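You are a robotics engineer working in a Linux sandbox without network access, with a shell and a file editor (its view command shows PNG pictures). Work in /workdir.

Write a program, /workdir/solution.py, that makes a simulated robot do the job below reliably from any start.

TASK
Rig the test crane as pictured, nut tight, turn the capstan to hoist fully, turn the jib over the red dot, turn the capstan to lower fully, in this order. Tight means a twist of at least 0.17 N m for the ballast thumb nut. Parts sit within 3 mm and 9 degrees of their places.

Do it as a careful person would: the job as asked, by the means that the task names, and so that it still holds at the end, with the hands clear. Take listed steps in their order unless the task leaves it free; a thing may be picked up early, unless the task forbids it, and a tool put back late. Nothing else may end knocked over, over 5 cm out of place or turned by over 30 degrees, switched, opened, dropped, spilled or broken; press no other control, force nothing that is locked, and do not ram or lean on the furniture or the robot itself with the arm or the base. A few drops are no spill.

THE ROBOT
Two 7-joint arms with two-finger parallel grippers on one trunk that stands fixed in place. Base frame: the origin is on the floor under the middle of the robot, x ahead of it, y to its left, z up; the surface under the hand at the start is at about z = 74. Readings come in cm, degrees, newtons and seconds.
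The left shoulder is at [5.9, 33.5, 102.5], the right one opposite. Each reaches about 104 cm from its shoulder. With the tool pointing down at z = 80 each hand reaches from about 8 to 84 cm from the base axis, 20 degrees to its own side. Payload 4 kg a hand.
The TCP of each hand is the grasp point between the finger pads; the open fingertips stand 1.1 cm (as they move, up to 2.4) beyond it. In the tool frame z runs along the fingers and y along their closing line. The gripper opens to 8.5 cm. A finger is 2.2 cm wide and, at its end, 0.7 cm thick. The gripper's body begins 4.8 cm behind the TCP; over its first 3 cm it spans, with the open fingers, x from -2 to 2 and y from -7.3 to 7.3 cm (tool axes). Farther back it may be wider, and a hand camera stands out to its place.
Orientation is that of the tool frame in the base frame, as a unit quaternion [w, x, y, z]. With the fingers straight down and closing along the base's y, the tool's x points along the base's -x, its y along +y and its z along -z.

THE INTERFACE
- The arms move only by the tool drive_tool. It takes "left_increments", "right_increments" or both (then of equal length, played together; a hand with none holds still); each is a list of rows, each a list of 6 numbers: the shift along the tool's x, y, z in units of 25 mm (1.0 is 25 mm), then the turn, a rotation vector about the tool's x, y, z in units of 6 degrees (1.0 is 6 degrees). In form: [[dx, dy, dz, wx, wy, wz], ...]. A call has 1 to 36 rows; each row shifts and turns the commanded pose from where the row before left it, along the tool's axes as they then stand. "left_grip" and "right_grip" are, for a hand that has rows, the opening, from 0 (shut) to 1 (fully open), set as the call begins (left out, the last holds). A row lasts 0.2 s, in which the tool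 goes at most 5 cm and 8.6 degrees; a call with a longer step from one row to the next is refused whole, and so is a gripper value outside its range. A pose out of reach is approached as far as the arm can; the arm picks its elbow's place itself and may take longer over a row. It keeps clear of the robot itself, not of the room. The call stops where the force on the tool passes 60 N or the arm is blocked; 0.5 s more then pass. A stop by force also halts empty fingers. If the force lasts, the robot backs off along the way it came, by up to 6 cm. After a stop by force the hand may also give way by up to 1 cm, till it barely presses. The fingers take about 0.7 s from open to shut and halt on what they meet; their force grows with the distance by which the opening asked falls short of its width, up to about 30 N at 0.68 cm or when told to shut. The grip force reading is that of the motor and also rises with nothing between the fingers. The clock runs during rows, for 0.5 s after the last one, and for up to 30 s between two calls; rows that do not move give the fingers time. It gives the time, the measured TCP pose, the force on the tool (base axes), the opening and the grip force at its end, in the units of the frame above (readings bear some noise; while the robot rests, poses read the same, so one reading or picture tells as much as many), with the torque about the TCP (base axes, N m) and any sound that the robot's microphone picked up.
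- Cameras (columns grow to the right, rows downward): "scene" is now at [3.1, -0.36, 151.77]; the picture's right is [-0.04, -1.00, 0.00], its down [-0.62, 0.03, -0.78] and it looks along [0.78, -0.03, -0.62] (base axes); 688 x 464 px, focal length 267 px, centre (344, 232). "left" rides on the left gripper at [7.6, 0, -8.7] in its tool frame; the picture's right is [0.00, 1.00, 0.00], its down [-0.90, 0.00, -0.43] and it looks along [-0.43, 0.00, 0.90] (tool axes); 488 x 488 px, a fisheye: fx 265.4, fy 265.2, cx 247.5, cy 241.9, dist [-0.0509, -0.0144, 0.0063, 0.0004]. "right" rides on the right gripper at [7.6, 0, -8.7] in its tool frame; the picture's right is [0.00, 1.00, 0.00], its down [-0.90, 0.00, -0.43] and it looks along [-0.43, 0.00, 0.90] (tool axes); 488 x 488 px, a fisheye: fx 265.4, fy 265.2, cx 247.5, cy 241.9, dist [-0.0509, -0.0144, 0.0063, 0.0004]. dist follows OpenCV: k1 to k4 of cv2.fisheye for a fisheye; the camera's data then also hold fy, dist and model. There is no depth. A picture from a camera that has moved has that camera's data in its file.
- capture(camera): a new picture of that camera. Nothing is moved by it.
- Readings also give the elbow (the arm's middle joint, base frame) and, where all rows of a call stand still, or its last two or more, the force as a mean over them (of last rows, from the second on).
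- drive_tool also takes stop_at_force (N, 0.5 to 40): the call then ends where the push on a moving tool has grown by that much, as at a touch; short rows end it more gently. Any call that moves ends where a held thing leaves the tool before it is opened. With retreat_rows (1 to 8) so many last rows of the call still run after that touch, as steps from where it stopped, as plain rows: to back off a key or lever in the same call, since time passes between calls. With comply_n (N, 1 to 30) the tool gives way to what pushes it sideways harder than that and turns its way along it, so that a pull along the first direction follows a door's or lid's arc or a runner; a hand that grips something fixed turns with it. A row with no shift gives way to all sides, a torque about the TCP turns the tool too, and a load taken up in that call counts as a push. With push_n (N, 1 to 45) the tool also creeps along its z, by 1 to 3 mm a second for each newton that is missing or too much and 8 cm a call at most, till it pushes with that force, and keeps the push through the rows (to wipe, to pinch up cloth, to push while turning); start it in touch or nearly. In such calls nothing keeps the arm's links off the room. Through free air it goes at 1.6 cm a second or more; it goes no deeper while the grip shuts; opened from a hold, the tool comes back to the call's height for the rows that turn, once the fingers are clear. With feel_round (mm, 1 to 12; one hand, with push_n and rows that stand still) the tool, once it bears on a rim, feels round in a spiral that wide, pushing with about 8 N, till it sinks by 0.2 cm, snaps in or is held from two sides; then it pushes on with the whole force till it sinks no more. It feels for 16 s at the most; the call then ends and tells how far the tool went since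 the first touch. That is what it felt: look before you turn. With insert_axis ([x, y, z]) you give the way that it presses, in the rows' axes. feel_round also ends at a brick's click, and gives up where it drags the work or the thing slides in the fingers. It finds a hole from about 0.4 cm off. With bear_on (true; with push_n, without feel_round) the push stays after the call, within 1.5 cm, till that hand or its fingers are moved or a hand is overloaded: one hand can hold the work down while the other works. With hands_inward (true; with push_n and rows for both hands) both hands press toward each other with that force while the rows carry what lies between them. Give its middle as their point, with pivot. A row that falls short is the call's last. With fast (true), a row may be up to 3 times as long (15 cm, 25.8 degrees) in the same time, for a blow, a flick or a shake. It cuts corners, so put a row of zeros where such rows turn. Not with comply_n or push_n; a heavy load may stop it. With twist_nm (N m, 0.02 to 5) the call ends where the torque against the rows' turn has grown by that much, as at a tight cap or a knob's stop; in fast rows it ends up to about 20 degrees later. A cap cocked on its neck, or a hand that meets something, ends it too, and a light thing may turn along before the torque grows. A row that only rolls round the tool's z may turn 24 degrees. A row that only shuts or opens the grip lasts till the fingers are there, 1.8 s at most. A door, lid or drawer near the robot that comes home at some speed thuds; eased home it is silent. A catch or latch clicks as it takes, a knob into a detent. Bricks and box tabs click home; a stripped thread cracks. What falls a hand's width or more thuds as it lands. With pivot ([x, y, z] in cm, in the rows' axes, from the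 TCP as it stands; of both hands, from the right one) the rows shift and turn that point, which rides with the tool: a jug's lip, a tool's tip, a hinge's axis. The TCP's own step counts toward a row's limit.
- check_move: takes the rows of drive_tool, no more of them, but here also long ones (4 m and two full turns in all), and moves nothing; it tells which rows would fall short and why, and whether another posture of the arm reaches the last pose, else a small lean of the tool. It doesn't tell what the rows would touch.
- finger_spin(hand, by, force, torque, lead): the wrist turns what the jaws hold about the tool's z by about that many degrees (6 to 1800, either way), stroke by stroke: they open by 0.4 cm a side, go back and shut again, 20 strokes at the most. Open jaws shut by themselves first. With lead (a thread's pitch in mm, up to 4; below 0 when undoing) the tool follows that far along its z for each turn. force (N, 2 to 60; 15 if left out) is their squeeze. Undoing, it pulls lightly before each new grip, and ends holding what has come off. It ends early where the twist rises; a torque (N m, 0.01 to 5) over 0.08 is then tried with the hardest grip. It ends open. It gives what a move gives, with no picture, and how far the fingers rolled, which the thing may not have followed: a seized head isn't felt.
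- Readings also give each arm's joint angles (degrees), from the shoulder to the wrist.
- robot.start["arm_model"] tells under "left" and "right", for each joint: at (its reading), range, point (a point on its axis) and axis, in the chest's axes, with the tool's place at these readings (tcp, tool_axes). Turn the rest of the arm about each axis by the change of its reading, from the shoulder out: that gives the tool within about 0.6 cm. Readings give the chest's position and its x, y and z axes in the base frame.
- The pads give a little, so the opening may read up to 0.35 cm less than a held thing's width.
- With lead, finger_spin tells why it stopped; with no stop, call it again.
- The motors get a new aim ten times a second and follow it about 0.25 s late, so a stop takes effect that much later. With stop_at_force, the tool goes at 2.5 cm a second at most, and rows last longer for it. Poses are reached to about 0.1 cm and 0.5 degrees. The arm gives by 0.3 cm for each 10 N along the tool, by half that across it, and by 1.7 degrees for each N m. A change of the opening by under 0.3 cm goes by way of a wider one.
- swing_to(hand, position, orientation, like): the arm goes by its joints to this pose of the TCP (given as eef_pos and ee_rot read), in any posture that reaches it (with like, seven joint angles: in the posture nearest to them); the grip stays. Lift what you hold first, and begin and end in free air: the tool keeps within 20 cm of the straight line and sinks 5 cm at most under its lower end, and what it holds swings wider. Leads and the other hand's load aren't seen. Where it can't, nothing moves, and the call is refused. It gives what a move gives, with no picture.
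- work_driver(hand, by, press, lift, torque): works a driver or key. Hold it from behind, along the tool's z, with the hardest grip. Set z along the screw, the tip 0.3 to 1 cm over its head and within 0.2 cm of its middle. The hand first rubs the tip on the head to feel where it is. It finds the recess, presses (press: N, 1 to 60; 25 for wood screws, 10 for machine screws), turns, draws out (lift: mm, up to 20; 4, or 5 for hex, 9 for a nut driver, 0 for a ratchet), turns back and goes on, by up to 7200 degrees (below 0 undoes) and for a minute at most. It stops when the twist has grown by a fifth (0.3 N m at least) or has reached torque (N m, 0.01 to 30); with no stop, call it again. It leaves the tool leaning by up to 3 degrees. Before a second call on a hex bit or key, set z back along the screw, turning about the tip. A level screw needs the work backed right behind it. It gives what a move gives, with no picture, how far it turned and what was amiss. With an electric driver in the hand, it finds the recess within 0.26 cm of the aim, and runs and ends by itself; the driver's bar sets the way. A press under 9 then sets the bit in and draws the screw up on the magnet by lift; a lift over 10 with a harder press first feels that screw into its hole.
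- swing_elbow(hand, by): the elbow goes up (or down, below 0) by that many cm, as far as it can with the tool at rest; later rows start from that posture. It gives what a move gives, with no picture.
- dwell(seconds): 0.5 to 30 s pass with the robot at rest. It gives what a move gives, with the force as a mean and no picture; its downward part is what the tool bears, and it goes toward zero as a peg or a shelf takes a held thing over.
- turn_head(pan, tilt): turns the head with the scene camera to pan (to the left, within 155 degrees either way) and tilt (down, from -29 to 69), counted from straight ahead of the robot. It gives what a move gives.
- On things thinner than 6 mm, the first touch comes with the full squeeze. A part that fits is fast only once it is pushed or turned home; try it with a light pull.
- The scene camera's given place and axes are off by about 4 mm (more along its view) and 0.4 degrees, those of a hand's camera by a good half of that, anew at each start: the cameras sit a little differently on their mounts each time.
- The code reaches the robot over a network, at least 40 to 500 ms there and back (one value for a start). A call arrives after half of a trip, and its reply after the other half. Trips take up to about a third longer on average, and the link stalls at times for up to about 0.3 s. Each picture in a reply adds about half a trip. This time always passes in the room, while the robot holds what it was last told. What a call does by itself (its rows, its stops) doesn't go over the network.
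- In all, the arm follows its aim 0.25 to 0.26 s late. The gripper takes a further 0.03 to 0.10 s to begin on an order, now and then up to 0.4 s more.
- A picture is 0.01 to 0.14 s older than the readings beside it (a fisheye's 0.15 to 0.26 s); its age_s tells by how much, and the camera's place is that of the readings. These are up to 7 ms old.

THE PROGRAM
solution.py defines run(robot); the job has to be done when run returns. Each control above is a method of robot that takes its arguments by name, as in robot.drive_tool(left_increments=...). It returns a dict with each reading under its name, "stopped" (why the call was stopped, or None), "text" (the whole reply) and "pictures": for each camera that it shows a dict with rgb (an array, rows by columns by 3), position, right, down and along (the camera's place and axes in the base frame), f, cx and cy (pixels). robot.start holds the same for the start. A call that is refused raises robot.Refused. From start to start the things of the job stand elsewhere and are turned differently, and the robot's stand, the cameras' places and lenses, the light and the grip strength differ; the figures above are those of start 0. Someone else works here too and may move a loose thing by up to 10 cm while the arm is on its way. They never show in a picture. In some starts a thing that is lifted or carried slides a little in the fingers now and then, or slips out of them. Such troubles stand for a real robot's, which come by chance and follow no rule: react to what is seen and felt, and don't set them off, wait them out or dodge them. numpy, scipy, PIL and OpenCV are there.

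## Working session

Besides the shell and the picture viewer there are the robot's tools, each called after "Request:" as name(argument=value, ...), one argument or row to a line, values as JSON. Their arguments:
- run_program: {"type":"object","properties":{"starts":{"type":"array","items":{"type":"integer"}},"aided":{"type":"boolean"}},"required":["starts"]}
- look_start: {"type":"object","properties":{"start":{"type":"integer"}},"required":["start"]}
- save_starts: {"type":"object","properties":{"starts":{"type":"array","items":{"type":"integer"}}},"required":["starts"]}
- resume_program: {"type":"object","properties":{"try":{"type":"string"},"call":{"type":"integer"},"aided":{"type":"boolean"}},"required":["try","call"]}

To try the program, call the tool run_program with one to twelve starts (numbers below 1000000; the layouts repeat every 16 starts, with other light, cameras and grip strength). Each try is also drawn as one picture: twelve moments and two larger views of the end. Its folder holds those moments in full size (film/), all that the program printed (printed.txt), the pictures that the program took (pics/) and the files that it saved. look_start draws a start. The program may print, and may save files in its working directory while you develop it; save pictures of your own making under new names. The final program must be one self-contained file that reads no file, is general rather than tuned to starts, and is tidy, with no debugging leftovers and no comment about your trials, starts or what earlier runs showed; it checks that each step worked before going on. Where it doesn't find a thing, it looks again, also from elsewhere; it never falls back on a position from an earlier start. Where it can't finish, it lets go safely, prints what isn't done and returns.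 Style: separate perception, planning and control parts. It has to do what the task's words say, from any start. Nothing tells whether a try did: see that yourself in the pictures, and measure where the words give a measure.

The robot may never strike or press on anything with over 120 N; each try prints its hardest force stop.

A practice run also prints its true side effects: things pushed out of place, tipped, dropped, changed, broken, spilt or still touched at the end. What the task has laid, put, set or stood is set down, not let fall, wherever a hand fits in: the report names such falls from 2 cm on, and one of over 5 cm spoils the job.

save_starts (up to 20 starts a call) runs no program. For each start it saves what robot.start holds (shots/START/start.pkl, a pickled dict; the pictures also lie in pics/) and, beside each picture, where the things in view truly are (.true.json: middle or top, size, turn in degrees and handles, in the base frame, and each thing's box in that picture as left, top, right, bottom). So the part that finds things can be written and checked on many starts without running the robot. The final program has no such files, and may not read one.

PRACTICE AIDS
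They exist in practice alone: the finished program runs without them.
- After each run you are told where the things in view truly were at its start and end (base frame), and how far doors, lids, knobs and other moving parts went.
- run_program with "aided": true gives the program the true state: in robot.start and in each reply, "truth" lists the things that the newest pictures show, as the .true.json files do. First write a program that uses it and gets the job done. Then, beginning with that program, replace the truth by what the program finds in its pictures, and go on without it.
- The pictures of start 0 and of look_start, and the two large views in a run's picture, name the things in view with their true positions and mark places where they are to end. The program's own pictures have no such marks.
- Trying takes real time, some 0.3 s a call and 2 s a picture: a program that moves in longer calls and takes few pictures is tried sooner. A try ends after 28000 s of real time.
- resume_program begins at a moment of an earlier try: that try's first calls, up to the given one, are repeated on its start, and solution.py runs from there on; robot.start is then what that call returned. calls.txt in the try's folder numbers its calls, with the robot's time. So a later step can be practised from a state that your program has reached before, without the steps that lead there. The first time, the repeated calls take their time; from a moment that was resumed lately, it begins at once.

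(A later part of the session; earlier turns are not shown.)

Request:
run_program(
  starts=[1,4,7,11],
  aided=true,
)

```text
start 1: the program ran to its end; ended at 1829 s after 902 calls; force stops 0; side effects: none; picture: runs/013_start1/film.png
truly, at the start (base frame, cm): ballast slab middle [53.6, 33.7, 74.6], turned 50.0 degrees; ballast slab middle [66.7, 17.5, 75.2], turned -35.0 degrees; ballast slab middle [78.1, 29.1, 75.2], turned 156.0 degrees; ballast thumb nut middle [71.1, 39.3, 74.7], turned 19.0 degrees; engine hood middle [43.4, 8.8, 75.6], turned 63.0 degrees; exhaust stack middle [59.9, 8.2, 75.9], turned -127.0 degrees; crane cab middle [70.7, 29.3, 76.6], turned -98.0 degrees; capstan knob middle [74.7, 13.1, 75.5], turned -82.0 degrees; capstan middle [62.5, -9.1, 82.1], turned to -0.0 degrees (shut 0.0, open 300.0); jib middle [62.5, -13.4, 83.7], turned to 0.0 degrees (shut 0.0, open 170.0); hoist rope middle [62.5, -27.3, 93.6], turned to -0.0 degrees (shut -60.0, open 60.0); crane parts board middle [66.0, 19.5, 74.7], turned -90.0 degrees; hook block middle [62.5, -27.3, 80.0], slid to -0.0 (shut -0.1, open 8.2); crane test site middle [66.0, -12.5, 77.0], turned -90.0 degrees
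truly, at the end (base frame, cm): ballast slab middle [54.8, -17.1, 82.5], turned -149.0 degrees; ballast slab middle [54.8, -17.1, 81.3], turned 32.0 degrees; ballast slab middle [54.8, -17.2, 83.7], turned 31.0 degrees; ballast thumb nut middle [54.9, -17.2, 85.0], turned -147.0 degrees; engine hood middle [62.2, -8.2, 82.3], turned 31.0 degrees; exhaust stack middle [63.3, -7.6, 85.0], turned 110.0 degrees; crane cab middle [66.8, -14.2, 82.7], turned 32.0 degrees; capstan knob middle [59.6, -14.2, 84.8], turned -42.0 degrees; capstan middle [59.6, -14.2, 82.1], turned to 0.3 degrees (shut 0.0, open 300.0); jib middle [63.3, -12.0, 83.7], turned to 121.6 degrees (shut 0.0, open 170.0); blue bench towel middle [44.5, 64.0, 75.6]; blue club t-shirt middle [60.5, -46.5, 77.1]; yellow duster middle [58.5, 60.9, 75.6]
truly, parts that move: capstan turns from 0 (shut) to 300 (open) degrees: -0 at the start, -0 to 299.2 on the way, 0.3 at the end; jib turns from 0 (shut) to 170 (open) degrees: 0 at the start, 0 to 121.6 on the way, 121.6 at the end; hoist rope turns from -60 (shut) to 60 (open) degrees: -0 at the start, -0.2 to 0.1 on the way, 0 at the end; hook block slides from -1 (shut) to 82 (open) mm: -0 at the start, -0 to 78.3 on the way, 0.1 at the end; rope eye turns from -60 (shut) to 25 (open) degrees: 0 at the start, 0 to 0 on the way, 0 at the end
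0 Now finding the crane.
50 Setback: the right hand fell short of its aim.
81 Setback: the right hand fell short of its aim.
184 Now fitting the ballast slab.
260 Now fitting the ballast slab.
335 Now fitting the ballast slab.
395 Setback: the right hand didn't get a proper hold of the ballast slab.
431 Now fitting the thumb nut.
884 Setback: the thumb nut doesn't get tight.
1190 Now fitting the engine hood.
1236 Now fitting the exhaust stack.
1252 Setback: the exhaust stack isn't where it was seen.
1334 Now fitting the cab.
1377 Setback: the cab isn't where it was seen.
1397 Setback: the cab isn't where it was seen.
1546 Now fitting the capstan knob.
1626 Now hoisting.
1697 Now turning the jib.
1743 Now lowering.
1826 The crane is rigged and tested.
1829 calls 902 pics 184 cpu 174

start 4: the program ran to its end; ended at 1055 s after 719 calls; force stops 0; side effects: none; picture: runs/013_start4/film.png
truly, at the start (base frame, cm): ballast slab middle [43.9, 4.7, 74.6], turned 43.0 degrees; ballast slab middle [65.2, 9.1, 75.2], turned -66.0 degrees; ballast slab middle [64.5, 0.4, 75.2], turned -140.0 degrees; ballast thumb nut middle [50.2, 25.3, 74.7], turned -71.0 degrees; engine hood middle [56.9, 2.8, 76.2], turned -114.0 degrees; exhaust stack middle [49.1, 18.5, 76.5], turned -149.0 degrees; crane cab middle [69.5, 19.2, 76.6], turned 144.0 degrees; capstan knob middle [56.9, 12.2, 75.5], turned -86.0 degrees; capstan middle [57.5, -19.1, 82.1], turned to -0.0 degrees (shut 0.0, open 300.0); jib middle [57.5, -23.4, 83.7], turned to 0.0 degrees (shut 0.0, open 170.0); hoist rope middle [57.5, -37.3, 93.6], turned to -0.0 degrees (shut -60.0, open 60.0); hook block middle [57.5, -37.3, 80.0], slid to -0.0 (shut -0.1, open 8.2); crane test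 site middle [61.0, -22.5, 77.0], turned -90.0 degrees; blue club t-shirt middle [55.5, -56.5, 77.1]; crane parts board middle [61.0, 9.5, 74.7], turned -90.0 degrees; leaflet middle [88.7, -0.5, 87.3], turned -93.0 degrees
truly, at the end (base frame, cm): ballast slab middle [49.7, -27.0, 81.3], turned 30.0 degrees; ballast slab middle [49.7, -27.0, 83.7], turned -150.0 degrees; ballast slab middle [49.7, -27.0, 82.5], turned -150.0 degrees; ballast thumb nut middle [49.7, -27.1, 85.0], turned -164.0 degrees; engine hood middle [57.3, -18.2, 82.3], turned 30.0 degrees; exhaust stack middle [58.3, -17.6, 85.0], turned -64.0 degrees; crane cab middle [61.7, -24.3, 82.7], turned 30.0 degrees; capstan knob middle [54.6, -24.2, 84.8], turned -149.0 degrees; capstan middle [54.6, -24.2, 82.1], turned to 0.6 degrees (shut 0.0, open 300.0); jib middle [58.2, -22.0, 83.7], turned to 120.4 degrees (shut 0.0, open 170.0); blue bench towel middle [39.5, 54.0, 75.6]; yellow duster middle [53.5, 50.8, 75.6]; blue club t-shirt middle [55.5, -56.5, 77.1]; crane test site middle [61.0, -22.5, 77.0], turned -90.0 degrees
truly, parts that move: capstan turns from 0 (shut) to 300 (open) degrees: -0 at the start, -0 to 298.9 on the way, 0.6 at the end; jib turns from 0 (shut) to 170 (open) degrees: 0 at the start, 0 to 120.4 on the way, 120.4 at the end; hoist rope turns from -60 (shut) to 60 (open) degrees: -0 at the start, -0.4 to 0.3 on the way, 0.1 at the end; hook block slides from -1 (shut) to 82 (open) mm: -0 at the start, -0 to 78.3 on the way, 0.2 at the end
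0 Now finding the crane.
97 Now fitting the ballast slab.
142 Now fitting the ballast slab.
222 Now fitting the ballast slab.
311 Setback: drive_tool was refused (row 1 steps farther than a row can; nothing moved).
337 Now fitting the thumb nut.
575 Now fitting the engine hood.
622 Now fitting the exhaust stack.
702 Now fitting the cab.
784 Now fitting the capstan knob.
858 Now hoisting.
932 Now turning the jib.
972 Now lowering.
1049 The crane is rigged and tested.
1055 calls 718 pics 117 cpu 118

start 7: the program ran to its end; ended at 128 s after 98 calls; force stops 0; side effects: none; picture: runs/013_start7/film.png
truly, at the start (base frame, cm): ballast slab middle [47.4, 27.9, 74.6], turned -113.0 degrees; ballast slab middle [71.5, 15.7, 75.2], turned -6.0 degrees; ballast slab middle [81.2, 31.7, 74.6], turned 110.0 degrees; ballast thumb nut middle [79.9, 8.8, 75.2], turned 73.0 degrees; engine hood middle [60.7, 19.1, 76.2], turned -15.0 degrees; exhaust stack middle [52.6, 20.5, 75.9], turned 63.0 degrees; crane cab middle [64.5, 32.8, 75.3], turned -147.0 degrees; capstan knob middle [79.3, 24.8, 75.3], turned -165.0 degrees; capstan middle [62.5, -9.1, 82.1], turned to -0.0 degrees (shut 0.0, open 300.0); jib middle [62.5, -13.4, 83.7], turned to 0.0 degrees (shut 0.0, open 170.0); hoist rope middle [62.5, -27.3, 93.6], turned to -0.0 degrees (shut -60.0, open 60.0); hook block middle [62.5, -27.3, 80.0], slid to -0.0 (shut -0.1, open 8.2); crane test site middle [66.0, -12.5, 77.0], turned -90.0 degrees; crane parts board middle [66.0, 19.5, 74.7], turned -90.0 degrees; blue club t-shirt middle [60.5, -46.5, 77.1]; yellow duster middle [58.5, 60.9, 75.6]
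truly, at the end (base frame, cm): ballast slab middle [47.4, 27.9, 74.6], turned -113.0 degrees; ballast slab middle [71.5, 15.7, 75.2], turned -6.0 degrees; ballast slab middle [81.2, 31.7, 74.6], turned 110.0 degrees; ballast thumb nut middle [79.9, 8.8, 75.2], turned 73.0 degrees; engine hood middle [60.7, 19.1, 76.2], turned -15.0 degrees; exhaust stack middle [52.6, 20.5, 75.9], turned 63.0 degrees; crane cab middle [64.5, 32.8, 75.3], turned -147.0 degrees; capstan knob middle [79.3, 24.8, 75.3], turned -165.0 degrees; capstan middle [62.5, -9.1, 82.1], turned to -0.0 degrees (shut 0.0, open 300.0); jib middle [62.5, -13.4, 83.7], turned to 0.0 degrees (shut 0.0, open 170.0); hoist rope middle [62.5, -27.3, 93.6], turned to -0.0 degrees (shut -60.0, open 60.0); blue bench towel middle [44.5, 64.0, 75.6]; blue club t-shirt middle [60.5, -46.5, 77.1]; hook block middle [62.5, -27.3, 80.0], slid to -0.0 (shut -0.1, open 8.2); yellow duster middle [58.5, 60.9, 75.6]
truly, parts that move: capstan turns from 0 (shut) to 300 (open) degrees: -0 at the start, -0 to -0 on the way, -0 at the end; jib turns from 0 (shut) to 170 (open) degrees: 0 at the start, 0 to 0 on the way, 0 at the end; hoist rope turns from -60 (shut) to 60 (open) degrees: -0 at the start, -0 to -0 on the way, -0 at the end; hook block slides from -1 (shut) to 82 (open) mm: -0 at the start, -0 to -0 on the way, -0 at the end
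0 Now finding the crane.
57 Setback: the right hand fell short of its aim.
89 Setback: the right hand fell short of its aim.
123 Setback: the right hand fell short of its aim.
123 Not done: finding the crane and all after it, since the right hand fell short of its aim.
124 Setback: the right hand fell short of its aim.
128 calls 98 pics 25 cpu 16

start 11: the program ran to its end; ended at 1462 s after 976 calls; force stops 0; side effects: none; picture: runs/013_start11/film.png
truly, at the start (base frame, cm): ballast slab middle [66.9, 3.7, 75.2], turned -154.0 degrees; ballast slab middle [45.9, 8.3, 74.6], turned -127.0 degrees; ballast slab middle [86.2, 17.3, 74.6], turned 130.0 degrees; ballast thumb nut middle [56.0, -2.4, 75.3], turned 150.0 degrees; engine hood middle [48.8, 0.9, 75.6], turned 69.0 degrees; exhaust stack middle [64.2, -7.4, 75.9], turned 90.0 degrees; crane cab middle [67.8, 20.3, 76.0], turned -17.0 degrees; capstan knob middle [55.8, 16.1, 75.2], turned 174.0 degrees; capstan middle [62.5, -24.1, 82.1], turned to -0.0 degrees (shut 0.0, open 300.0); jib middle [62.5, -28.4, 83.7], turned to 0.0 degrees (shut 0.0, open 170.0); hoist rope middle [62.5, -42.3, 93.6], turned to -0.0 degrees (shut -60.0, open 60.0); hook block middle [62.5, -42.3, 80.0], slid to -0.0 (shut -0.1, open 8.2); crane test site middle [66.0, -27.5, 77.0], turned -90.0 degrees; crane parts board middle [66.0, 4.5, 74.7], turned -90.0 degrees; blue club t-shirt middle [60.5, -61.5, 77.1]
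truly, at the end (base frame, cm): ballast slab middle [54.7, -32.0, 82.5], turned -150.0 degrees; ballast slab middle [54.8, -32.0, 81.3], turned -150.0 degrees; ballast slab middle [54.7, -32.0, 83.7], turned -150.0 degrees; ballast thumb nut middle [54.8, -32.0, 85.0], turned 70.0 degrees; engine hood middle [62.3, -23.2, 82.3], turned 30.0 degrees; exhaust stack middle [63.3, -22.6, 85.0], turned 119.0 degrees; crane cab middle [66.8, -29.3, 82.7], turned 31.0 degrees; capstan knob middle [59.6, -29.2, 84.8], turned 123.0 degrees; capstan middle [59.6, -29.2, 82.1], turned to 0.1 degrees (shut 0.0, open 300.0); jib middle [63.3, -27.0, 83.7], turned to 120.4 degrees (shut 0.0, open 170.0); blue bench towel middle [44.5, 49.0, 75.6]; yellow duster middle [58.5, 45.9, 75.6]; blue club t-shirt middle [60.5, -61.7, 77.0]; crane test site middle [66.0, -27.5, 77.0], turned -90.0 degrees
truly, parts that move: capstan turns from 0 (shut) to 300 (open) degrees: -0 at the start, -0 to 300 on the way, 0.1 at the end; jib turns from 0 (shut) to 170 (open) degrees: 0 at the start, 0 to 120.4 on the way, 120.4 at the end; hoist rope turns from -60 (shut) to 60 (open) degrees: -0 at the start, -0.2 to 1.4 on the way, -0 at the end; hook block slides from -1 (shut) to 82 (open) mm: -0 at the start, -0 to 78.5 on the way, 0 at the end
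0 Now finding the crane.
198 Now fitting the ballast slab.
242 Now fitting the ballast slab.
315 Now fitting the ballast slab.
407 Now fitting the thumb nut.
609 Now fitting the engine hood.
656 Now fitting the exhaust stack.
701 Setback: the exhaust stack isn't where it was seen.
710 Setback: the exhaust stack isn't where it was seen.
734 Setback: the exhaust stack isn't where it was seen.
747 Setback: the exhaust stack isn't where it was seen.
766 Setback: the exhaust stack isn't where it was seen.
833 Setback: the exhaust stack isn't where it was seen.
869 Setback: the exhaust stack isn't where it was seen.
903 Setback: the exhaust stack isn't where it was seen.
1085 Now fitting the cab.
1169 Now fitting the capstan knob.
1245 Now hoisting.
1325 Now turning the jib.
1371 Now lowering.
1457 The crane is rigged and tested.
1462 calls 976 pics 222 cpu 257
```

View /workdir/runs/013_start4/film.png

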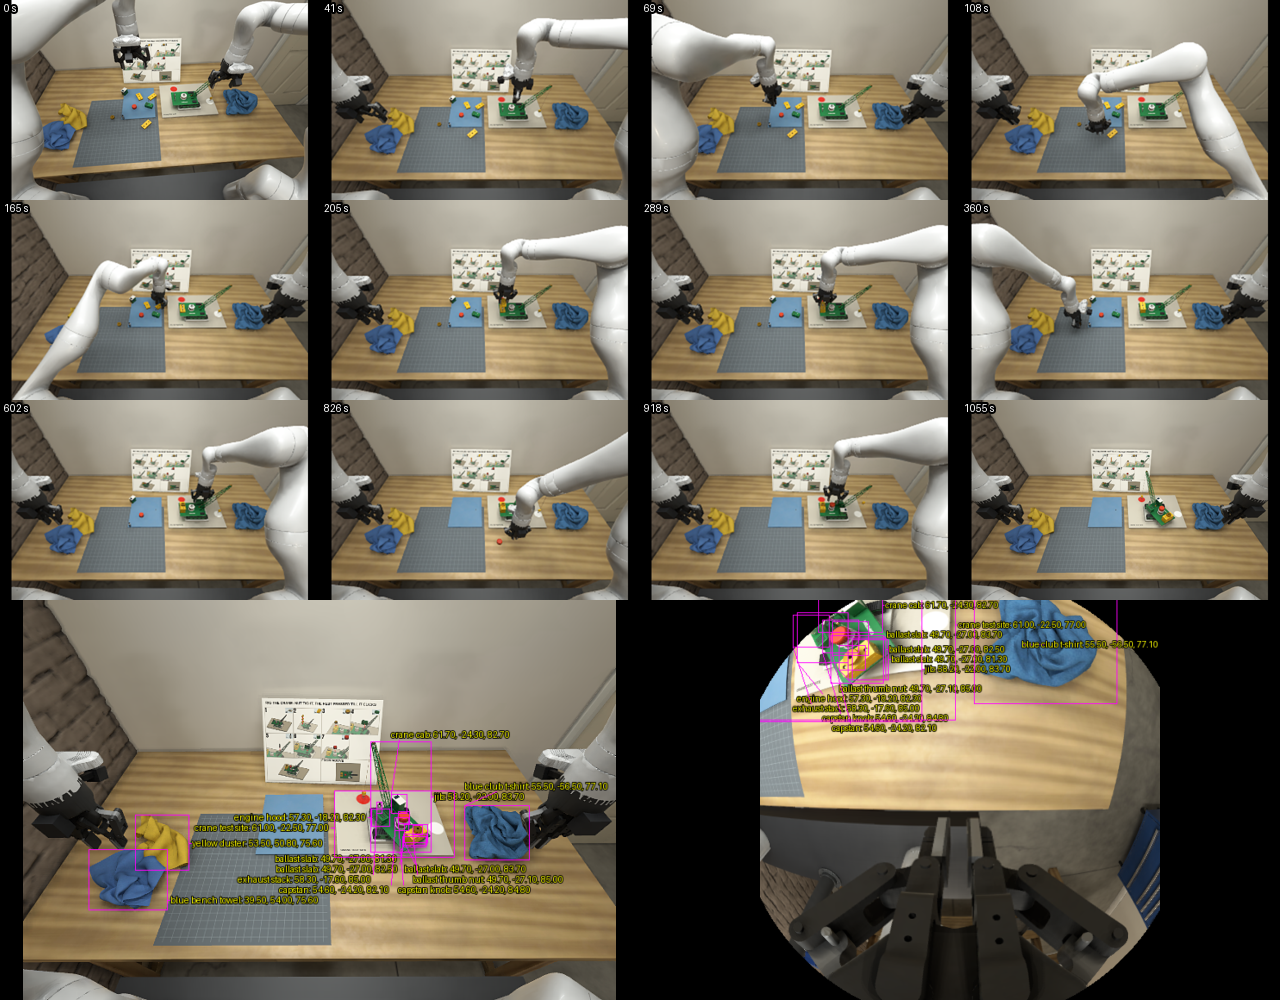

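```bash
cd /workdir; grep -B6 -m2 "fell short" runs/013_start7/log.txt | cut -c1-420; echo; grep -B3 "fell short" runs/013_start1/log.txt | cut -c1-420; tail -8 runs/013_start7/log.txt | cut -c1-420
```

```text
35 t=54.3 cpu=0.0 calibrate>views>travel drive_tool r increm=2 -> [69.01, -9.82, 94.96, 0.08, 0.08, 85.06] F[0.3, -0.8, -0.2] M[-0.02, -0.01, 0.02] w0.92 j[13, 60, -30, 29, 26, 93, 57] right joints allow a turn about the tool's z of: [240.0, -120.0]
36 t=54.3 cpu=0.0 calibrate>views>look capture r  PIC 9
   * refind crane [62.55, -12.13, 80.68] yaw -90.2 tilt 0.0 ERR [0.05, 0.37, -0.02] tyaw 0.0 ttilt None score 309.8 col 0.98 rim 0.75 shown 1.00
   * judge crane [62.48, -12.47, 80.68] yaw -90.1 tilt 0.0 ERR [-0.02, 0.03, -0.02] tyaw 0.0 ttilt None score 2660.0 col 0.99 rim 0.75 shown 0.82
   * refind red dot [75.36, -5.1, 75.32] yaw -0.1 tilt 0.0 score 183.5 col 1.00 rim 0.97 shown 1.00
37 t=56.9 cpu=1.3 views>use>park>travel drive_tool r increm=15 -> [69.05, -9.71, 101.39, 0.32, -0.01, 84.73] F[0.5, -0.1, -0.3] M[-0.05, 0.01, -0.01] w0.92 j[19, 65, -27, 1, 27, 112, 64] right hand out of reach, approached as far as the arm can: row 2 (row 2: joint 4 at its end (1 is at the shoulder); short by 1.0 cm and 0.0 degrees)|right joints allow a turn about the tool's z of: [240.0, -110.0]
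##### Setback: the right hand fell short of its aim.
--
63 t=85.9 cpu=0.0 calibrate>views>travel drive_tool r increm=14 grip=0.12 -> [69.34, -10.88, 94.81, 0.02, 0.32, 83.51] F[0.8, 0.6, 0.4] M[-0.01, -0.02, -0.03] w0.92 j[12, 60, -30, 28, 26, 94, 56] right joints allow a turn about the tool's z of: [240.0, -120.0]
64 t=85.9 cpu=0.0 calibrate>views>look capture r  PIC 17
   * refind crane [62.47, -12.51, 80.68] yaw -90.2 tilt 0.0 ERR [-0.03, -0.01, -0.02] tyaw 0.0 ttilt None score 315.1 col 0.99 rim 0.76 shown 1.00
   * judge crane [62.49, -12.48, 80.68] yaw -90.1 tilt 0.0 ERR [-0.01, 0.02, -0.02] tyaw 0.0 ttilt None score 2718.8 col 0.99 rim 0.76 shown 0.83
   * refind red dot [75.37, -5.12, 75.33] yaw -0.1 tilt 0.0 score 184.4 col 1.00 rim 0.97 shown 1.00
65 t=88.6 cpu=1.2 views>use>park>travel drive_tool r increm=15 -> [69.33, -10.91, 101.62, -0.09, -0.08, 83.68] F[0.6, -0.2, 0.6] M[-0.01, -0.04, 0.0] w0.92 j[19, 65, -27, 1, 27, 113, 64] right hand out of reach, approached as far as the arm can: row 2 (row 2: joint 4 at its end (1 is at the shoulder); short by 2.2 cm and 0.0 degrees)|right joints allow a turn about the tool's z of: [240.0, -110.0]
##### Setback: the right hand fell short of its aim.

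   * judge crane [62.48, -12.47, 80.67] yaw -90.0 tilt 0.0 ERR [-0.02, 0.03, -0.03] tyaw 0.0 ttilt None score 2733.9 col 0.99 rim 0.76 shown 0.84
   * refind red dot [75.32, -5.08, 75.32] yaw -0.1 tilt 0.0 score 184.3 col 1.00 rim 0.97 shown 1.00
33 t=50.3 cpu=1.1 views>use>park>travel drive_tool r increm=15 -> [69.28, -11.3, 102.25, 0.07, -0.25, 83.84] F[0.4, 0.1, 0.3] M[0.01, -0.06, -0.01] w0.90 j[18, 65, -30, 1, 30, 113, 64] right hand out of reach, approached as far as the arm can: row 2 (row 2: joint 4 at its end (1 is at the shoulder); short by 1.6 cm and 0.0 degrees)|right joints allow a turn about the tool's z of: [240.0, -110.0]
##### Setback: the right hand fell short of its aim.
--
   * judge crane [62.46, -12.46, 80.67] yaw -90.0 tilt 0.0 ERR [-0.04, 0.04, -0.03] tyaw 0.0 ttilt None score 2742.3 col 0.99 rim 0.76 shown 0.83
   * refind red dot [75.29, -5.08, 75.33] yaw -0.0 tilt 0.0 score 184.1 col 1.00 rim 0.97 shown 1.00
60 t=81.4 cpu=1.2 views>use>park>travel drive_tool r increm=15 -> [69.34, -10.94, 102.17, 0.22, -0.42, 83.84] F[-0.6, 0.3, 0.9] M[0.0, 0.01, -0.02] w0.90 j[18, 65, -32, 2, 32, 112, 63] right hand out of reach, approached as far as the arm can: row 2 (row 2: joint 4 at its end (1 is at the shoulder); short by 1.7 cm and 0.0 degrees)|right joints allow a turn about the tool's z of: [230.0, -110.0]
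##### Setback: the right hand fell short of its aim.
95 t=122.6 cpu=1.3 views>use>park>travel drive_tool r increm=15 -> [69.16, -10.88, 101.8, -0.16, 0.01, 84.09] F[0.9, -0.1, 0.9] M[-0.01, -0.01, 0.02] w0.92 j[19, 65, -35, 1, 34, 113, 64] right hand out of reach, approached as far as the arm can: row 2 (row 2: joint 4 at its end (1 is at the shoulder); short by 2.1 cm and 0.0 degrees)|right joints allow a turn about the tool's z of: [240.0, -110.0]
##### Setback: the right hand fell short of its aim.
##### Not done: finding the crane and all after it, since the right hand fell short of its aim.
96 t=123.5 cpu=0.0 retire>park>travel drive_tool r increm=14 -> [69.03, -10.86, 102.18, -0.25, -0.07, 84.09] F[-0.5, -0.3, 0.3] M[-0.02, -0.02, -0.01] w0.92 j[19, 65, -35, 1, 34, 113, 64] right hand out of reach, approached as far as the arm can: row 1 (row 1: joint 4 at its end (1 is at the shoulder); short by 1.1 cm and 0.0 degrees)|right joints allow a turn about the tool's z of: [240.0, -110.0]
##### Setback: the right hand fell short of its aim.
97 t=124.2 cpu=0.0 retire>empty_hand>withdraw drive_tool r increm=3 -> [68.94, -10.89, 102.65, -0.02, -0.32, 84.16] F[-0.2, 0.2, 0.0] M[0.0, -0.01, -0.02] w0.92 j[19, 65, -35, 1, 34, 113, 64] right hand out of reach, approached as far as the arm can: row 1 (row 1: joint 4 at its end (1 is at the shoulder); short by 1.1 cm and 0.0 degrees)|right joints allow a turn about the tool's z of: [240.0, -110.0]
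98 t=128.1 cpu=0.0 retire>park>travel drive_tool r increm=12 -> [34.07, -41.97, 104.06, 0.12, 0.11, -0.46] F[-0.1, 0.2, -0.3] M[-0.05, 0.02, -0.02] w0.92 j[-34, 0, -16, 107, 0, 72, 17] right joints allow a turn about the tool's z of: [190.0, -150.0]
##### calls 98 pics 25 cpu 16
```

```bash
cd /workdir && ls -la --time-style=full-iso runs/013_start1/solution.py runs/013_start*/log.txt runs/013_start1/film.png; f(){ grep -v "check_move.*every row" $1 | sed 's/|\?\(left\|right\) joints allow.*//' ; }; f runs/013_start1/log.txt | grep -B12 -A1 "proper hold" | cut -c1-330; echo; f runs/013_start4/log.txt | grep -B14 -A12 "Setback: drive_tool" | cut -c1-300
```

```text
-rw-r--r-- 1 agent agent 1405464 1970-01-01 00:00:00.000000000 +0000 runs/013_start1/film.png
-rw-r--r-- 1 agent agent  190568 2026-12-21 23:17:06.157771156 +0000 runs/013_start1/log.txt
-rw-r--r-- 1 agent agent   96713 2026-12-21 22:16:06.637094745 +0000 runs/013_start1/solution.py
-rw-r--r-- 1 agent agent  223179 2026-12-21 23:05:09.273746449 +0000 runs/013_start11/log.txt
-rw-r--r-- 1 agent agent  160861 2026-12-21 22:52:39.565720611 +0000 runs/013_start4/log.txt
-rw-r--r-- 1 agent agent   19941 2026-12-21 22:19:47.505652645 +0000 runs/013_start7/log.txt
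275 t=379.4 cpu=0.0 fetch>inspect>views>look capture r  PIC 65
277 t=381.7 cpu=0.0 fetch>inspect>views>travel drive_tool r increm=5 grip=0.12 -> [40.17, 5.67, 84.03, 0.47, -0.07, 11.36] F[-0.5, -0.1, 0.1] M[-0.02, -0.04, 0.01] w0.92 j[32, 43, -26, 88, 21, 53, -54] 
278 t=381.7 cpu=0.0 fetch>inspect>views>look capture r  PIC 66
   * recognise ballast slab [43.51, -0.59, 74.53] yaw 60.1 tilt 0.1 ERR [0.01, -0.09, -0.07] tyaw 60.0 ttilt 0 score 64.9 col 0.99 rim 0.89 shown 1.00
280 t=388.1 cpu=0.0 fetch>take>pick>travel drive_tool r increm=19 grip=0.61 -> [43.5, -0.51, 81.97, -0.11, 0.03, 150.45] F[-0.4, -0.2, -0.3] M[-0.03, 0.0, -0.02] w5.27 j[8, 55, -59, 92, 52, 63, 67] 
281 t=389.2 cpu=0.0 fetch>take>pick>travel drive_tool r increm=2 -> [43.41, -0.59, 80.5, 0.0, -0.0, 149.84] F[-0.7, 0.6, -0.1] M[-0.01, 0.01, -0.02] w5.27 j[9, 56, -58, 93, 53, 61, 66] 
282 t=389.2 cpu=0.0 fetch>take>pick>look capture r  PIC 67
   * judge ballast slab [43.52, -0.45, 74.52] yaw 60.2 tilt 0.1 ERR [0.02, 0.05, -0.08] tyaw 60.0 ttilt 0 score 29.2 col 0.99 rim 0.82 shown 1.00
283 t=390.5 cpu=0.2 fetch>take>pick>settle drive_tool r increm=2 -> [43.59, -0.59, 79.52, 0.0, -0.0, 150.34] F[-0.9, 0.7, -0.2] M[0.02, 0.01, 0.0] w5.27 j[9, 57, -57, 93, 54, 60, 66] 
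284 t=392.7 cpu=0.0 fetch>take>pick>feel drive_tool r increm=8 stop_a=4.0 -> [43.43, -0.62, 76.66, -0.11, 0.03, 149.73] F[-1.0, 0.1, -0.4] M[0.02, -0.01, 0.01] w5.27 j[10, 60, -55, 94, 57, 57, 64] 
285 t=393.9 cpu=0.0 take>pick>grip>set_fingers drive_tool r increm=1 grip=0.0 -> [43.42, -0.63, 76.65, -0.11, 0.03, 149.73] F[-0.4, 0.2, 0.1] M[0.01, 0.01, 0.0] w0.00 j[10, 60, -55, 94, 57, 57, 64] 
286 t=395.1 cpu=0.0 take>pick>grip>set_fingers drive_tool r increm=1 grip=0.53 -> [43.43, -0.63, 76.66, -0.11, 0.03, 149.73] F[-0.5, -0.6, -0.1] M[-0.01, -0.02, 0.0] w4.55 j[10, 60, -55, 94, 57, 57, 64] 
##### Setback: the right hand didn't get a proper hold of the ballast slab.
287 t=396.3 cpu=0.0 fit>empty_hand>withdraw drive_tool r increm=3 -> [43.46, -0.61, 79.68, -0.11, 0.03, 149.73] F[-0.2, -0.6, -0.2] M[0.01, -0.01, 0.0] w4.55 j[9, 57, -57, 93, 54, 60, 66] 

228 t=301.6 cpu=0.0 insert>engage>slide_home>ease drive_tool r increm=1 -> [57.37, -13.5, 86.14, -0.04, -2.98, -1.6] F[0.2, 0.7, 0.6] M[0.01, 0.07, 0.02] w3.01 j[1, 46, -36, 82, 32, 59, -46] 
229 t=302.3 cpu=0.0 fit>insert>engage>slide_home drive_tool r increm=1 -> [57.33, -13.47, 86.37, -0.27, -3.56, 2.52] F[-1.0, -0.5, -4.2] M[0.12, 0.06, -0.16] w3.01 j[1, 45, -37, 82, 33, 59, -43] 
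230 t=303.8 cpu=0.0 engage>slide_home>lower>feel drive_tool r increm=6 stop_a=6.0 -> [57.33, -13.49, 86.15, -0.15, -3.56, 2.52] F[-0.7, -0.4, -0.4] M[0.01, 0.08, -0.11] w3.01 j[0, 46, -37, 82, 32, 58, -43] 
   * lower 0.45664072971753455
231 t=304.6 cpu=0.0 insert>engage>slide_home>ease drive_tool r increm=1 -> [57.33, -13.49, 86.15, -0.15, -3.56, 2.52] F[-0.4, 0.1, 0.1] M[0.02, 0.1, -0.08] w3.01 j[0, 46, -37, 82, 32, 58, -43] 
232 t=305.4 cpu=0.0 fit>insert>engage>slide_home drive_tool r increm=1 -> [57.42, -13.51, 86.19, 0.05, -3.44, -2.29] F[1.3, 0.4, -4.4] M[-0.08, -0.09, 0.57] w3.01 j[1, 45, -36, 82, 31, 58, -47] 
233 t=306.9 cpu=0.0 engage>slide_home>lower>feel drive_tool r increm=5 stop_a=6.0 -> [57.42, -13.5, 86.18, -0.07, -3.67, -2.18] F[0.9, 0.0, -1.0] M[-0.05, -0.01, 0.34] w3.01 j[1, 45, -35, 82, 31, 58, -47] 
   * lower 0.4866407297175357
234 t=307.7 cpu=0.0 insert>engage>slide_home>ease drive_tool r increm=1 -> [57.41, -13.5, 86.18, -0.07, -3.67, -2.29] F[2.2, -0.1, -0.2] M[-0.03, -0.03, 0.57] w3.01 j[1, 45, -35, 83, 31, 58, -47] 
235 t=308.4 cpu=0.0 fit>insert>engage>slide_home drive_tool r increm=1 -> [57.14, -13.53, 86.33, 0.2, -2.86, 3.44] F[-3.2, -0.6, -1.0] M[-0.03, 0.1, -0.19] w3.01 j[0, 46, -37, 82, 32, 59, -41] 
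236 t=309.9 cpu=0.0 engage>slide_home>lower>feel drive_tool r increm=6 stop_a=6.0 -> [57.24, -13.52, 86.19, 0.2, -2.98, 3.44] F[-1.0, -0.3, -1.9] M[-0.05, 0.05, -0.1] w3.01 j[0, 46, -37, 82, 32, 59, -41] 
   * lower 0.4966407297175266
237 t=310.6 cpu=0.0 insert>engage>slide_home>ease drive_tool r increm=1 -> [57.25, -13.52, 86.2, 0.2, -2.75, 3.55] F[-1.8, 1.1, -0.3] M[0.03, 0.06, -0.28] w3.01 j[0, 46, -37, 82, 31, 59, -41] 
REFUSED drive_tool drive_tool was refused (row 1 steps farther than a row can; nothing moved)
##### Setback: drive_tool was refused (row 1 steps farther than a row can; nothing moved).
238 t=312.3 cpu=0.0 empty_hand>feel drive_tool r increm=7 stop_a=5.0 -> [57.2, -13.52, 86.78, 0.2, -2.86, 3.44] F[-2.4, -0.4, 1.3] M[0.01, 0.09, -0.17] w3.01 j[0, 45, -37, 82, 31, 59, -41] 
239 t=313.7 cpu=0.0 empty_hand>release>set_fingers drive_tool r increm=1 grip=0.45 -> [57.2, -13.52, 86.78, 0.2, -2.86, 3.44] F[0.0, 0.2, -0.5] M[0.01, 0.01, 0.0] w3.83 j[0, 45, -37, 82, 31, 59, -41] 
240 t=314.9 cpu=0.0 empty_hand>withdraw drive_tool r increm=3 -> [57.2, -13.48, 89.59, 0.21, -2.86, 3.9] F[-0.1, -0.3, 0.2] M[0.01, -0.02, 0.04] w3.83 j[0, 43, -38, 80, 30, 63, -39] 
242 t=316.2 cpu=0.0 fit>gap_on_peg>views>travel drive_tool r increm=3 grip=0.12 -> [54.37, -19.75, 94.79, -0.11, 0.01, -8.95] F[0.5, -0.2, -0.6] M[0.01, -0.04, -0.02] w1.03 j[-6, 36, -37, 82, 22, 69, -42] 
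243 t=316.2 cpu=0.0 fit>gap_on_peg>views>look capture r  PIC 45
245 t=318.0 cpu=0.0 fit>gap_on_peg>views>travel drive_tool r increm=4 grip=0.12 -> [56.72, -6.28, 94.9, -0.26, -0.32, -9.29] F[0.7, 0.1, 1.0] M[0.05, -0.02, 0.02] w1.03 j[10, 44, -36, 65, 25, 77, -53] 
246 t=318.9 cpu=0.0 fit>gap_on_peg>views>travel drive_tool r increm=2 -> [56.62, -6.6, 94.81, 0.36, 0.2, -8.83] F[-0.1, -0.5, -0.2] M[-0.01, -0.02, -0.02] w1.03 j[10, 45, -36, 65, 25, 77, -52] 
247 t=318.9 cpu=0.0 fit>gap_on_peg>views>look capture r  PIC 46
   * refind crane [57.47, -22.51, 80.68] yaw -88.5 tilt 0.0 ERR [-0.03, -0.01, -0.02] tyaw 1.7 ttilt None score 594.4 col 0.98 rim 0.79 shown 0.74
   * fit_on_peg ballast slab [57.24, -13.58, 83.71] yaw -87.8 tilt 0.4 ERR [-0.06, -0.08, 0.01] tyaw 93.0 ttilt 0 score 53.9 col 1.00 rim 0.70 shown 0.97
   * gap_on_peg 0.027469520174733475
249 t=321.2 cpu=0.0 fit>retake>go>travel drive_tool r increm=3 grip=0.47 -> [57.26, -13.65, 89.65, -0.11, -0.0, 1.49] F[-0.3, 0.5, -0.2] M[-0.02, 0.0, 0.02] w4.04 j[0, 45, -37, 76, 28, 67, -39] 
```

```bash
cd /workdir && f(){ grep -v "check_move.*every row" $1 | sed 's/|\?\(left\|right\) joints allow.*//; s/ j\[[^]]*\]//; s/cpu=[0-9.]* //' ; }; f runs/013_start1/log.txt | sed -n '/fitting the thumb nut/,/fitting the engine/p' | sed -n '/line_up/,$p' | cut -c1-400 | head -70
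```

```text
357 t=491.8 fit>line_up>views>travel drive_tool r increm=16 -> [55.13, -4.68, 96.51, -0.08, 0.24, 88.06] F[-0.2, -0.3, 0.2] M[-0.03, 0.0, 0.0] w2.37 
358 t=491.8 fit>line_up>views>look capture r  PIC 82
   * fit_held thumb nut [55.18, -4.73, 94.46] yaw -91.9 tilt 0.3 ERR [0.08, 0.07, -0.04] tyaw 134.0 ttilt 1 score 5.1 col 0.97 rim 0.58 shown 1.00 HELD d[0.02, 0.06, -0.03, 0.03, 0.06, 0.0]
   * refind crane [62.58, -12.46, 80.65] yaw -90.2 tilt 0.0 ERR [0.08, 0.04, -0.05] tyaw 0.0 ttilt None score 334.3 col 0.99 rim 0.79 shown 0.55
360 t=493.9 fit>line_up>go>travel drive_tool r increm=4 -> [62.58, -3.49, 90.54, -0.16, 0.0, 89.35] F[-0.1, 0.6, 0.0] M[-0.02, 0.0, 0.01] w2.37 
361 t=494.9 fit>line_up>go>travel drive_tool r increm=2 -> [62.61, -3.4, 89.1, 0.0, -0.0, 89.84] F[-0.2, 0.2, -0.5] M[0.02, -0.02, 0.06] w2.37 
362 t=494.9 fit>line_up>look capture r  PIC 83
   * fit_held thumb nut [62.66, -3.44, 87.06] yaw -90.2 tilt 0.0 ERR [0.06, -0.04, -0.04] tyaw 136.0 ttilt 0 score 4.9 col 0.99 rim 0.42 shown 1.00 HELD d[0.03, 0.05, -0.05, 0.03, -0.04, 0.0]
363 t=496.4 fit>insert>settle drive_tool r increm=2 -> [62.55, -3.41, 88.17, 0.0, -0.0, 89.84] F[-0.3, 0.1, 0.2] M[0.01, 0.03, 0.01] w2.37 
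364 t=497.8 insert>engage>lower>feel drive_tool r increm=8 stop_a=4.0 -> [62.51, -3.45, 87.66, 0.0, -0.0, 89.84] F[0.7, 0.2, 0.3] M[0.02, 0.02, -0.02] w2.37 
   * lower 0.6253078218262829
365 t=503.2 fit>insert>engage>start_thread drive_tool r increm=24 push_n=3.0 -> [62.55, -3.53, 87.57, 0.32, 0.16, -89.84] F[-3.4, 0.6, 1.9] M[0.01, 0.14, 0.03] w2.37 
366 t=504.0 insert>engage>start_thread>ease drive_tool r increm=1 -> [62.55, -3.53, 87.57, 0.24, 0.24, -90.0] F[-2.3, -0.1, 0.9] M[-0.01, 0.01, -0.01] w2.37 
367 t=505.3 insert>engage>start_thread>feel drive_tool r increm=5 stop_a=3.0 -> [62.55, -3.53, 87.57, 0.24, 0.24, -89.84] F[-3.1, 1.2, 0.5] M[-0.01, 0.05, 0.01] w2.37 
   * engage True
368 t=506.3 fit>release>set_fingers drive_tool r increm=1 grip=0.37 -> [62.7, -3.6, 87.62, 0.24, 0.24, -90.0] F[0.0, -0.7, -0.3] M[0.01, 0.0, 0.01] w3.18 
369 t=511.7 fit>tighten>settle drive_tool r increm=24 -> [62.58, -3.44, 87.38, -0.08, -0.24, 89.68] F[-0.2, 0.1, -0.5] M[0.02, -0.02, -0.02] w3.18 
370 t=512.5 fit>tighten>settle drive_tool r increm=1 -> [62.58, -3.45, 87.38, -0.16, -0.32, 89.68] F[-0.1, -0.2, 0.4] M[-0.02, 0.0, -0.01] w3.18 
371 t=560.2 fit>tighten>spin finger_spin r by=720.0 lead=1.0 torque=0.25 -> [62.52, -3.42, 87.19, -0.16, 0.49, -90.65] F[0.3, 0.5, 0.2] M[0.0, 0.0, 0.01] w3.55 fingers rolled: 720.0|strokes: 5
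372 t=565.6 fit>tighten>settle drive_tool r increm=24 -> [62.51, -3.39, 87.17, 0.08, -0.08, 89.84] F[0.0, -0.4, -0.7] M[0.03, 0.0, 0.02] w3.55 
373 t=566.4 fit>tighten>settle drive_tool r increm=1 -> [62.61, -3.49, 87.21, 0.08, -0.24, 89.84] F[-0.9, -0.4, 0.1] M[0.06, -0.03, -0.01] w3.55 
374 t=614.9 fit>tighten>spin finger_spin r by=720.0 lead=1.0 torque=0.25 -> [62.47, -3.45, 87.03, 0.16, -0.16, -90.49] F[0.6, -0.7, 0.0] M[-0.01, 0.0, 0.03] w3.55 fingers rolled: 720.0|strokes: 5
375 t=620.3 fit>tighten>settle drive_tool r increm=24 -> [62.64, -3.53, 87.04, -0.0, -0.16, 89.92] F[0.3, 0.5, -0.7] M[-0.02, 0.01, -0.01] w3.55 
376 t=621.1 fit>tighten>settle drive_tool r increm=1 -> [62.64, -3.52, 87.05, -0.0, -0.16, 89.92] F[-0.4, -0.5, -0.1] M[0.01, 0.0, -0.03] w3.55 
377 t=621.9 fit>tighten>settle drive_tool r increm=1 -> [62.52, -3.39, 87.17, -0.0, -0.16, 89.92] F[-0.2, 0.3, 0.2] M[0.02, -0.01, 0.02] w3.55 
378 t=622.7 fit>tighten>settle drive_tool r increm=1 -> [62.64, -3.53, 87.04, 0.08, 0.41, 89.84] F[0.1, -0.3, 0.1] M[-0.01, 0.0, -0.03] w3.55 
379 t=682.5 fit>tighten>spin finger_spin r by=720.0 lead=1.0 torque=0.25 -> [62.57, -3.45, 86.79, 0.21, -0.55, -160.55] F[-0.8, 0.5, -0.3] M[-0.01, -0.02, -0.01] w3.61 fingers rolled: 719.0|strokes: 7
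380 t=689.7 fit>tighten>settle drive_tool r increm=33 -> [62.6, -3.52, 87.13, -0.24, 0.08, 89.68] F[0.1, -0.1, 0.4] M[-0.02, 0.0, 0.04] w3.61 
381 t=755.0 fit>tighten>spin finger_spin r by=720.0 lead=1.0 torque=0.25 -> [62.56, -3.47, 87.12, 0.01, 0.16, 82.13] F[-0.3, -0.4, -0.3] M[0.0, -0.01, -0.03] w3.61 fingers rolled: 546.0|strokes: 7
382 t=756.1 fit>tighten>settle drive_tool r increm=2 -> [62.62, -3.45, 87.11, 0.0, 0.16, 90.0] F[0.8, -0.7, 1.1] M[-0.01, -0.02, 0.0] w3.61 
383 t=818.0 fit>tighten>spin finger_spin r by=720.0 lead=1.0 torque=0.25 -> [62.48, -3.47, 87.11, 0.36, -0.37, -38.54] F[0.5, -0.2, 0.4] M[-0.01, -0.02, -0.04] w3.66 fingers rolled: 490.0|strokes: 8
384 t=822.2 fit>tighten>settle drive_tool r increm=18 -> [62.65, -3.45, 87.08, 0.08, -0.08, 89.84] F[-0.4, -0.1, -0.2] M[0.0, 0.02, -0.01] w3.66 
385 t=884.1 fit>tighten>spin finger_spin r by=720.0 lead=1.0 torque=0.25 -> [62.49, -3.42, 87.1, 0.29, 0.14, -39.52] F[0.1, 0.0, -0.2] M[0.0, -0.01, 0.02] w3.66 fingers rolled: 490.0|strokes: 8
##### Setback: the thumb nut doesn't get tight.
386 t=885.4 empty_hand>withdraw drive_tool r increm=3 -> [62.45, -3.51, 90.06, 0.29, 0.14, -39.52] F[0.2, 0.5, -1.7] M[0.01, 0.05, -0.01] w3.66 
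388 t=886.8 fit>gap_on_peg>views>travel drive_tool r increm=3 grip=0.12 -> [57.39, -8.04, 94.92, 0.28, 0.16, -32.05] F[0.3, -0.4, -0.5] M[-0.02, 0.01, 0.0] w0.99 
389 t=886.8 fit>gap_on_peg>views>look capture r  PIC 84
391 t=889.7 fit>gap_on_peg>views>travel drive_tool r increm=9 grip=0.12 -> [57.75, 1.51, 94.63, -0.5, 0.11, 28.02] F[0.2, -0.4, 0.0] M[-0.01, -0.02, 0.01] w0.99 
392 t=889.7 fit>gap_on_peg>views>look capture r  PIC 85
   * refind crane [62.5, -12.5, 80.65] yaw -90.2 tilt 0.0 ERR [-0.0, 0.0, -0.05] tyaw 0.0 ttilt None score 724.0 col 0.96 rim 0.78 shown 0.85
   * fit_on_peg thumb nut [62.53, -3.51, 85.02] yaw -90.1 tilt 0.1 ERR [0.03, -0.01, 0.02] tyaw 98.0 ttilt 0 score 9.4 col 0.81 rim 0.63 shown 1.00
   * gap_on_peg 0.02179025182579153
394 t=893.2 fit>retake>go>travel drive_tool r increm=9 grip=0.4 -> [62.57, -3.53, 91.15, 0.24, -0.08, 89.84] F[0.3, -0.3, 0.4] M[-0.01, 0.04, -0.01] w3.40 
395 t=894.2 fit>retake>settle drive_tool r increm=2 -> [62.47, -3.51, 90.17, 0.24, -0.08, 89.68] F[-0.1, 0.5, 0.2] M[0.01, 0.01, 0.05] w3.40 
396 t=895.0 fit>retake>settle drive_tool r increm=1 -> [62.58, -3.49, 90.06, -0.32, -0.16, 89.68] F[-0.2, 0.1, -1.1] M[-0.03, 0.0, 0.02] w3.40 
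397 t=895.9 fit>retake>settle drive_tool r increm=1 -> [62.49, -3.54, 90.03, 0.0, 0.32, 89.68] F[-0.9, -0.5, -0.6] M[0.01, -0.06, 0.01] w3.40 
398 t=896.6 fit>retake>settle drive_tool r increm=1 -> [62.5, -3.53, 90.12, 0.0, 0.16, 89.68] F[0.4, -0.6, 0.3] M[-0.01, 0.0, -0.01] w3.40 
399 t=900.5 fit>retake>feel drive_tool r increm=16 stop_a=4.0 -> [62.55, -3.57, 87.07, -0.0, -0.32, 89.68] F[-0.2, 0.1, 0.4] M[-0.01, -0.01, 0.01] w3.40 
400 t=901.5 fit>retake>grip>set_fingers drive_tool r increm=1 grip=0.0 -> [62.51, -3.56, 87.09, -0.0, -0.16, 89.68] F[-1.9, -0.4, -1.1] M[0.04, 0.07, -0.03] w2.43 
401 t=902.5 fit>release>set_fingers drive_tool r increm=1 grip=0.38 -> [62.51, -3.56, 87.08, -0.0, -0.16, 89.68] F[0.7, -0.6, -0.1] M[0.02, 0.03, 0.0] w3.19 
402 t=903.5 fit>tighten>settle drive_tool r increm=2 -> [62.53, -3.58, 87.5, -0.0, -0.16, 89.68] F[-0.1, -0.2, 0.3] M[0.0, 0.01, -0.01] w3.19 
403 t=904.3 fit>tighten>settle drive_tool r increm=1 -> [62.54, -3.47, 87.52, -0.0, -0.16, 89.68] F[-0.6, 0.2, 0.0] M[-0.05, 0.0, 0.0] w3.19 
404 t=965.7 fit>tighten>spin finger_spin r by=720.0 lead=1.0 torque=0.25 -> [62.5, -3.52, 87.36, 0.33, 0.09, -149.4] F[0.5, 0.3, 0.5] M[0.01, 0.0, 0.01] w3.66 fingers rolled: 600.0|strokes: 7
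405 t=972.5 fit>tighten>settle drive_tool r increm=31 -> [62.49, -3.48, 87.32, -0.16, 0.0, 89.84] F[-0.6, -0.5, -0.1] M[0.03, 0.02, 0.02] w3.66 
406 t=973.3 fit>tighten>settle drive_tool r increm=1 -> [62.51, -3.47, 87.32, -0.16, 0.0, 89.68] F[-0.3, -0.6, -0.2] M[0.02, 0.01, 0.03] w3.66 
407 t=974.1 fit>tighten>settle drive_tool r increm=1 -> [62.5, -3.58, 87.32, -0.16, 0.0, 89.68] F[1.1, 1.1, 0.0] M[-0.02, -0.01, 0.0] w3.66 
408 t=974.9 fit>tighten>settle drive_tool r increm=1 -> [62.49, -3.57, 87.32, -0.16, 0.0, 89.68] F[-1.4, -0.4, 0.4] M[0.0, 0.05, 0.02] w3.66 
409 t=1043.9 fit>tighten>spin finger_spin r by=720.0 lead=1.0 torque=0.25 -> [62.47, -3.5, 87.23, 0.38, 0.43, -9.06] F[1.0, -0.4, 0.5] M[-0.01, 0.01, -0.04] w3.69 fingers rolled: 699.0|strokes: 6
410 t=1047.3 fit>tighten>settle drive_tool r increm=14 -> [62.5, -3.48, 87.17, -0.0, -0.16, 89.6] F[0.3, -0.1, 0.2] M[0.02, 0.03, 0.02] w3.69 
411 t=1048.1 fit>tighten>settle drive_tool r increm=1 -> [62.52, -3.48, 87.07, -0.0, -0.16, 89.6] F[0.0, -0.2, -0.2] M[-0.03, 0.01, -0.04] w3.69 
412 t=1108.1 fit>tighten>spin finger_spin r by=720.0 lead=1.0 torque=0.25 -> [62.43, -3.48, 87.07, 0.11, -0.34, -180.92] F[-0.1, -0.9, -0.9] M[-0.03, -0.01, 0.01] w3.64 fingers rolled: 422.0|strokes: 8
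413 t=1115.7 fit>tighten>settle drive_tool r increm=35 -> [62.42, -3.51, 87.06, 0.0, -0.0, 89.84] F[0.1, -0.6, 0.0] M[-0.02, -0.01, 0.01] w3.64 
414 t=1116.5 fit>tighten>settle drive_tool r increm=1 -> [62.54, -3.5, 87.03, -0.16, 0.0, 89.68] F[-0.1, 0.1, 0.5] M[-0.01, -0.01, -0.02] w3.64 
415 t=1183.3 fit>tighten>spin finger_spin r by=720.0 lead=1.0 torque=0.25 -> [62.5, -3.52, 87.12, -0.16, -0.01, -85.38] F[-0.3, -0.3, 0.2] M[0.03, 0.0, -0.02] w3.74 fingers rolled: 499.0|strokes: 8|stopped: the twist at the wrist rose to the torque asked for
416 t=1184.7 fit>withdraw drive_tool r increm=4 -> [62.54, -3.5, 91.68, -0.16, -0.01, -85.38] F[0.4, 0.0, 0.3] M[0.0, -0.01, 0.01] w3.74 
418 t=1186.1 fit>gap_on_peg>views>travel drive_tool r increm=3 grip=0.12 -> [55.84, -1.33, 94.77, 0.08, -0.24, -91.94] F[-0.5, -0.4, 0.5] M[0.0, 0.0, 0.03] w1.05 
419 t=1186.1 fit>gap_on_peg>views>look capture r  PIC 86
421 t=1189.7 fit>gap_on_peg>views>travel drive_tool r increm=13 grip=0.12 -> [60.32, -10.15, 94.8, -0.11, 0.23, -1.95] F[0.0, -1.1, -0.4] M[0.0, 0.0, 0.04] w1.05 
422 t=1189.7 fit>gap_on_peg>views>look capture r  PIC 87
   * refind crane [62.49, -12.45, 80.63] yaw -90.0 tilt 0.0 ERR [-0.01, 0.05, -0.07] tyaw 0.2 ttilt None score 696.5 col 0.97 rim 0.75 shown 0.80
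```

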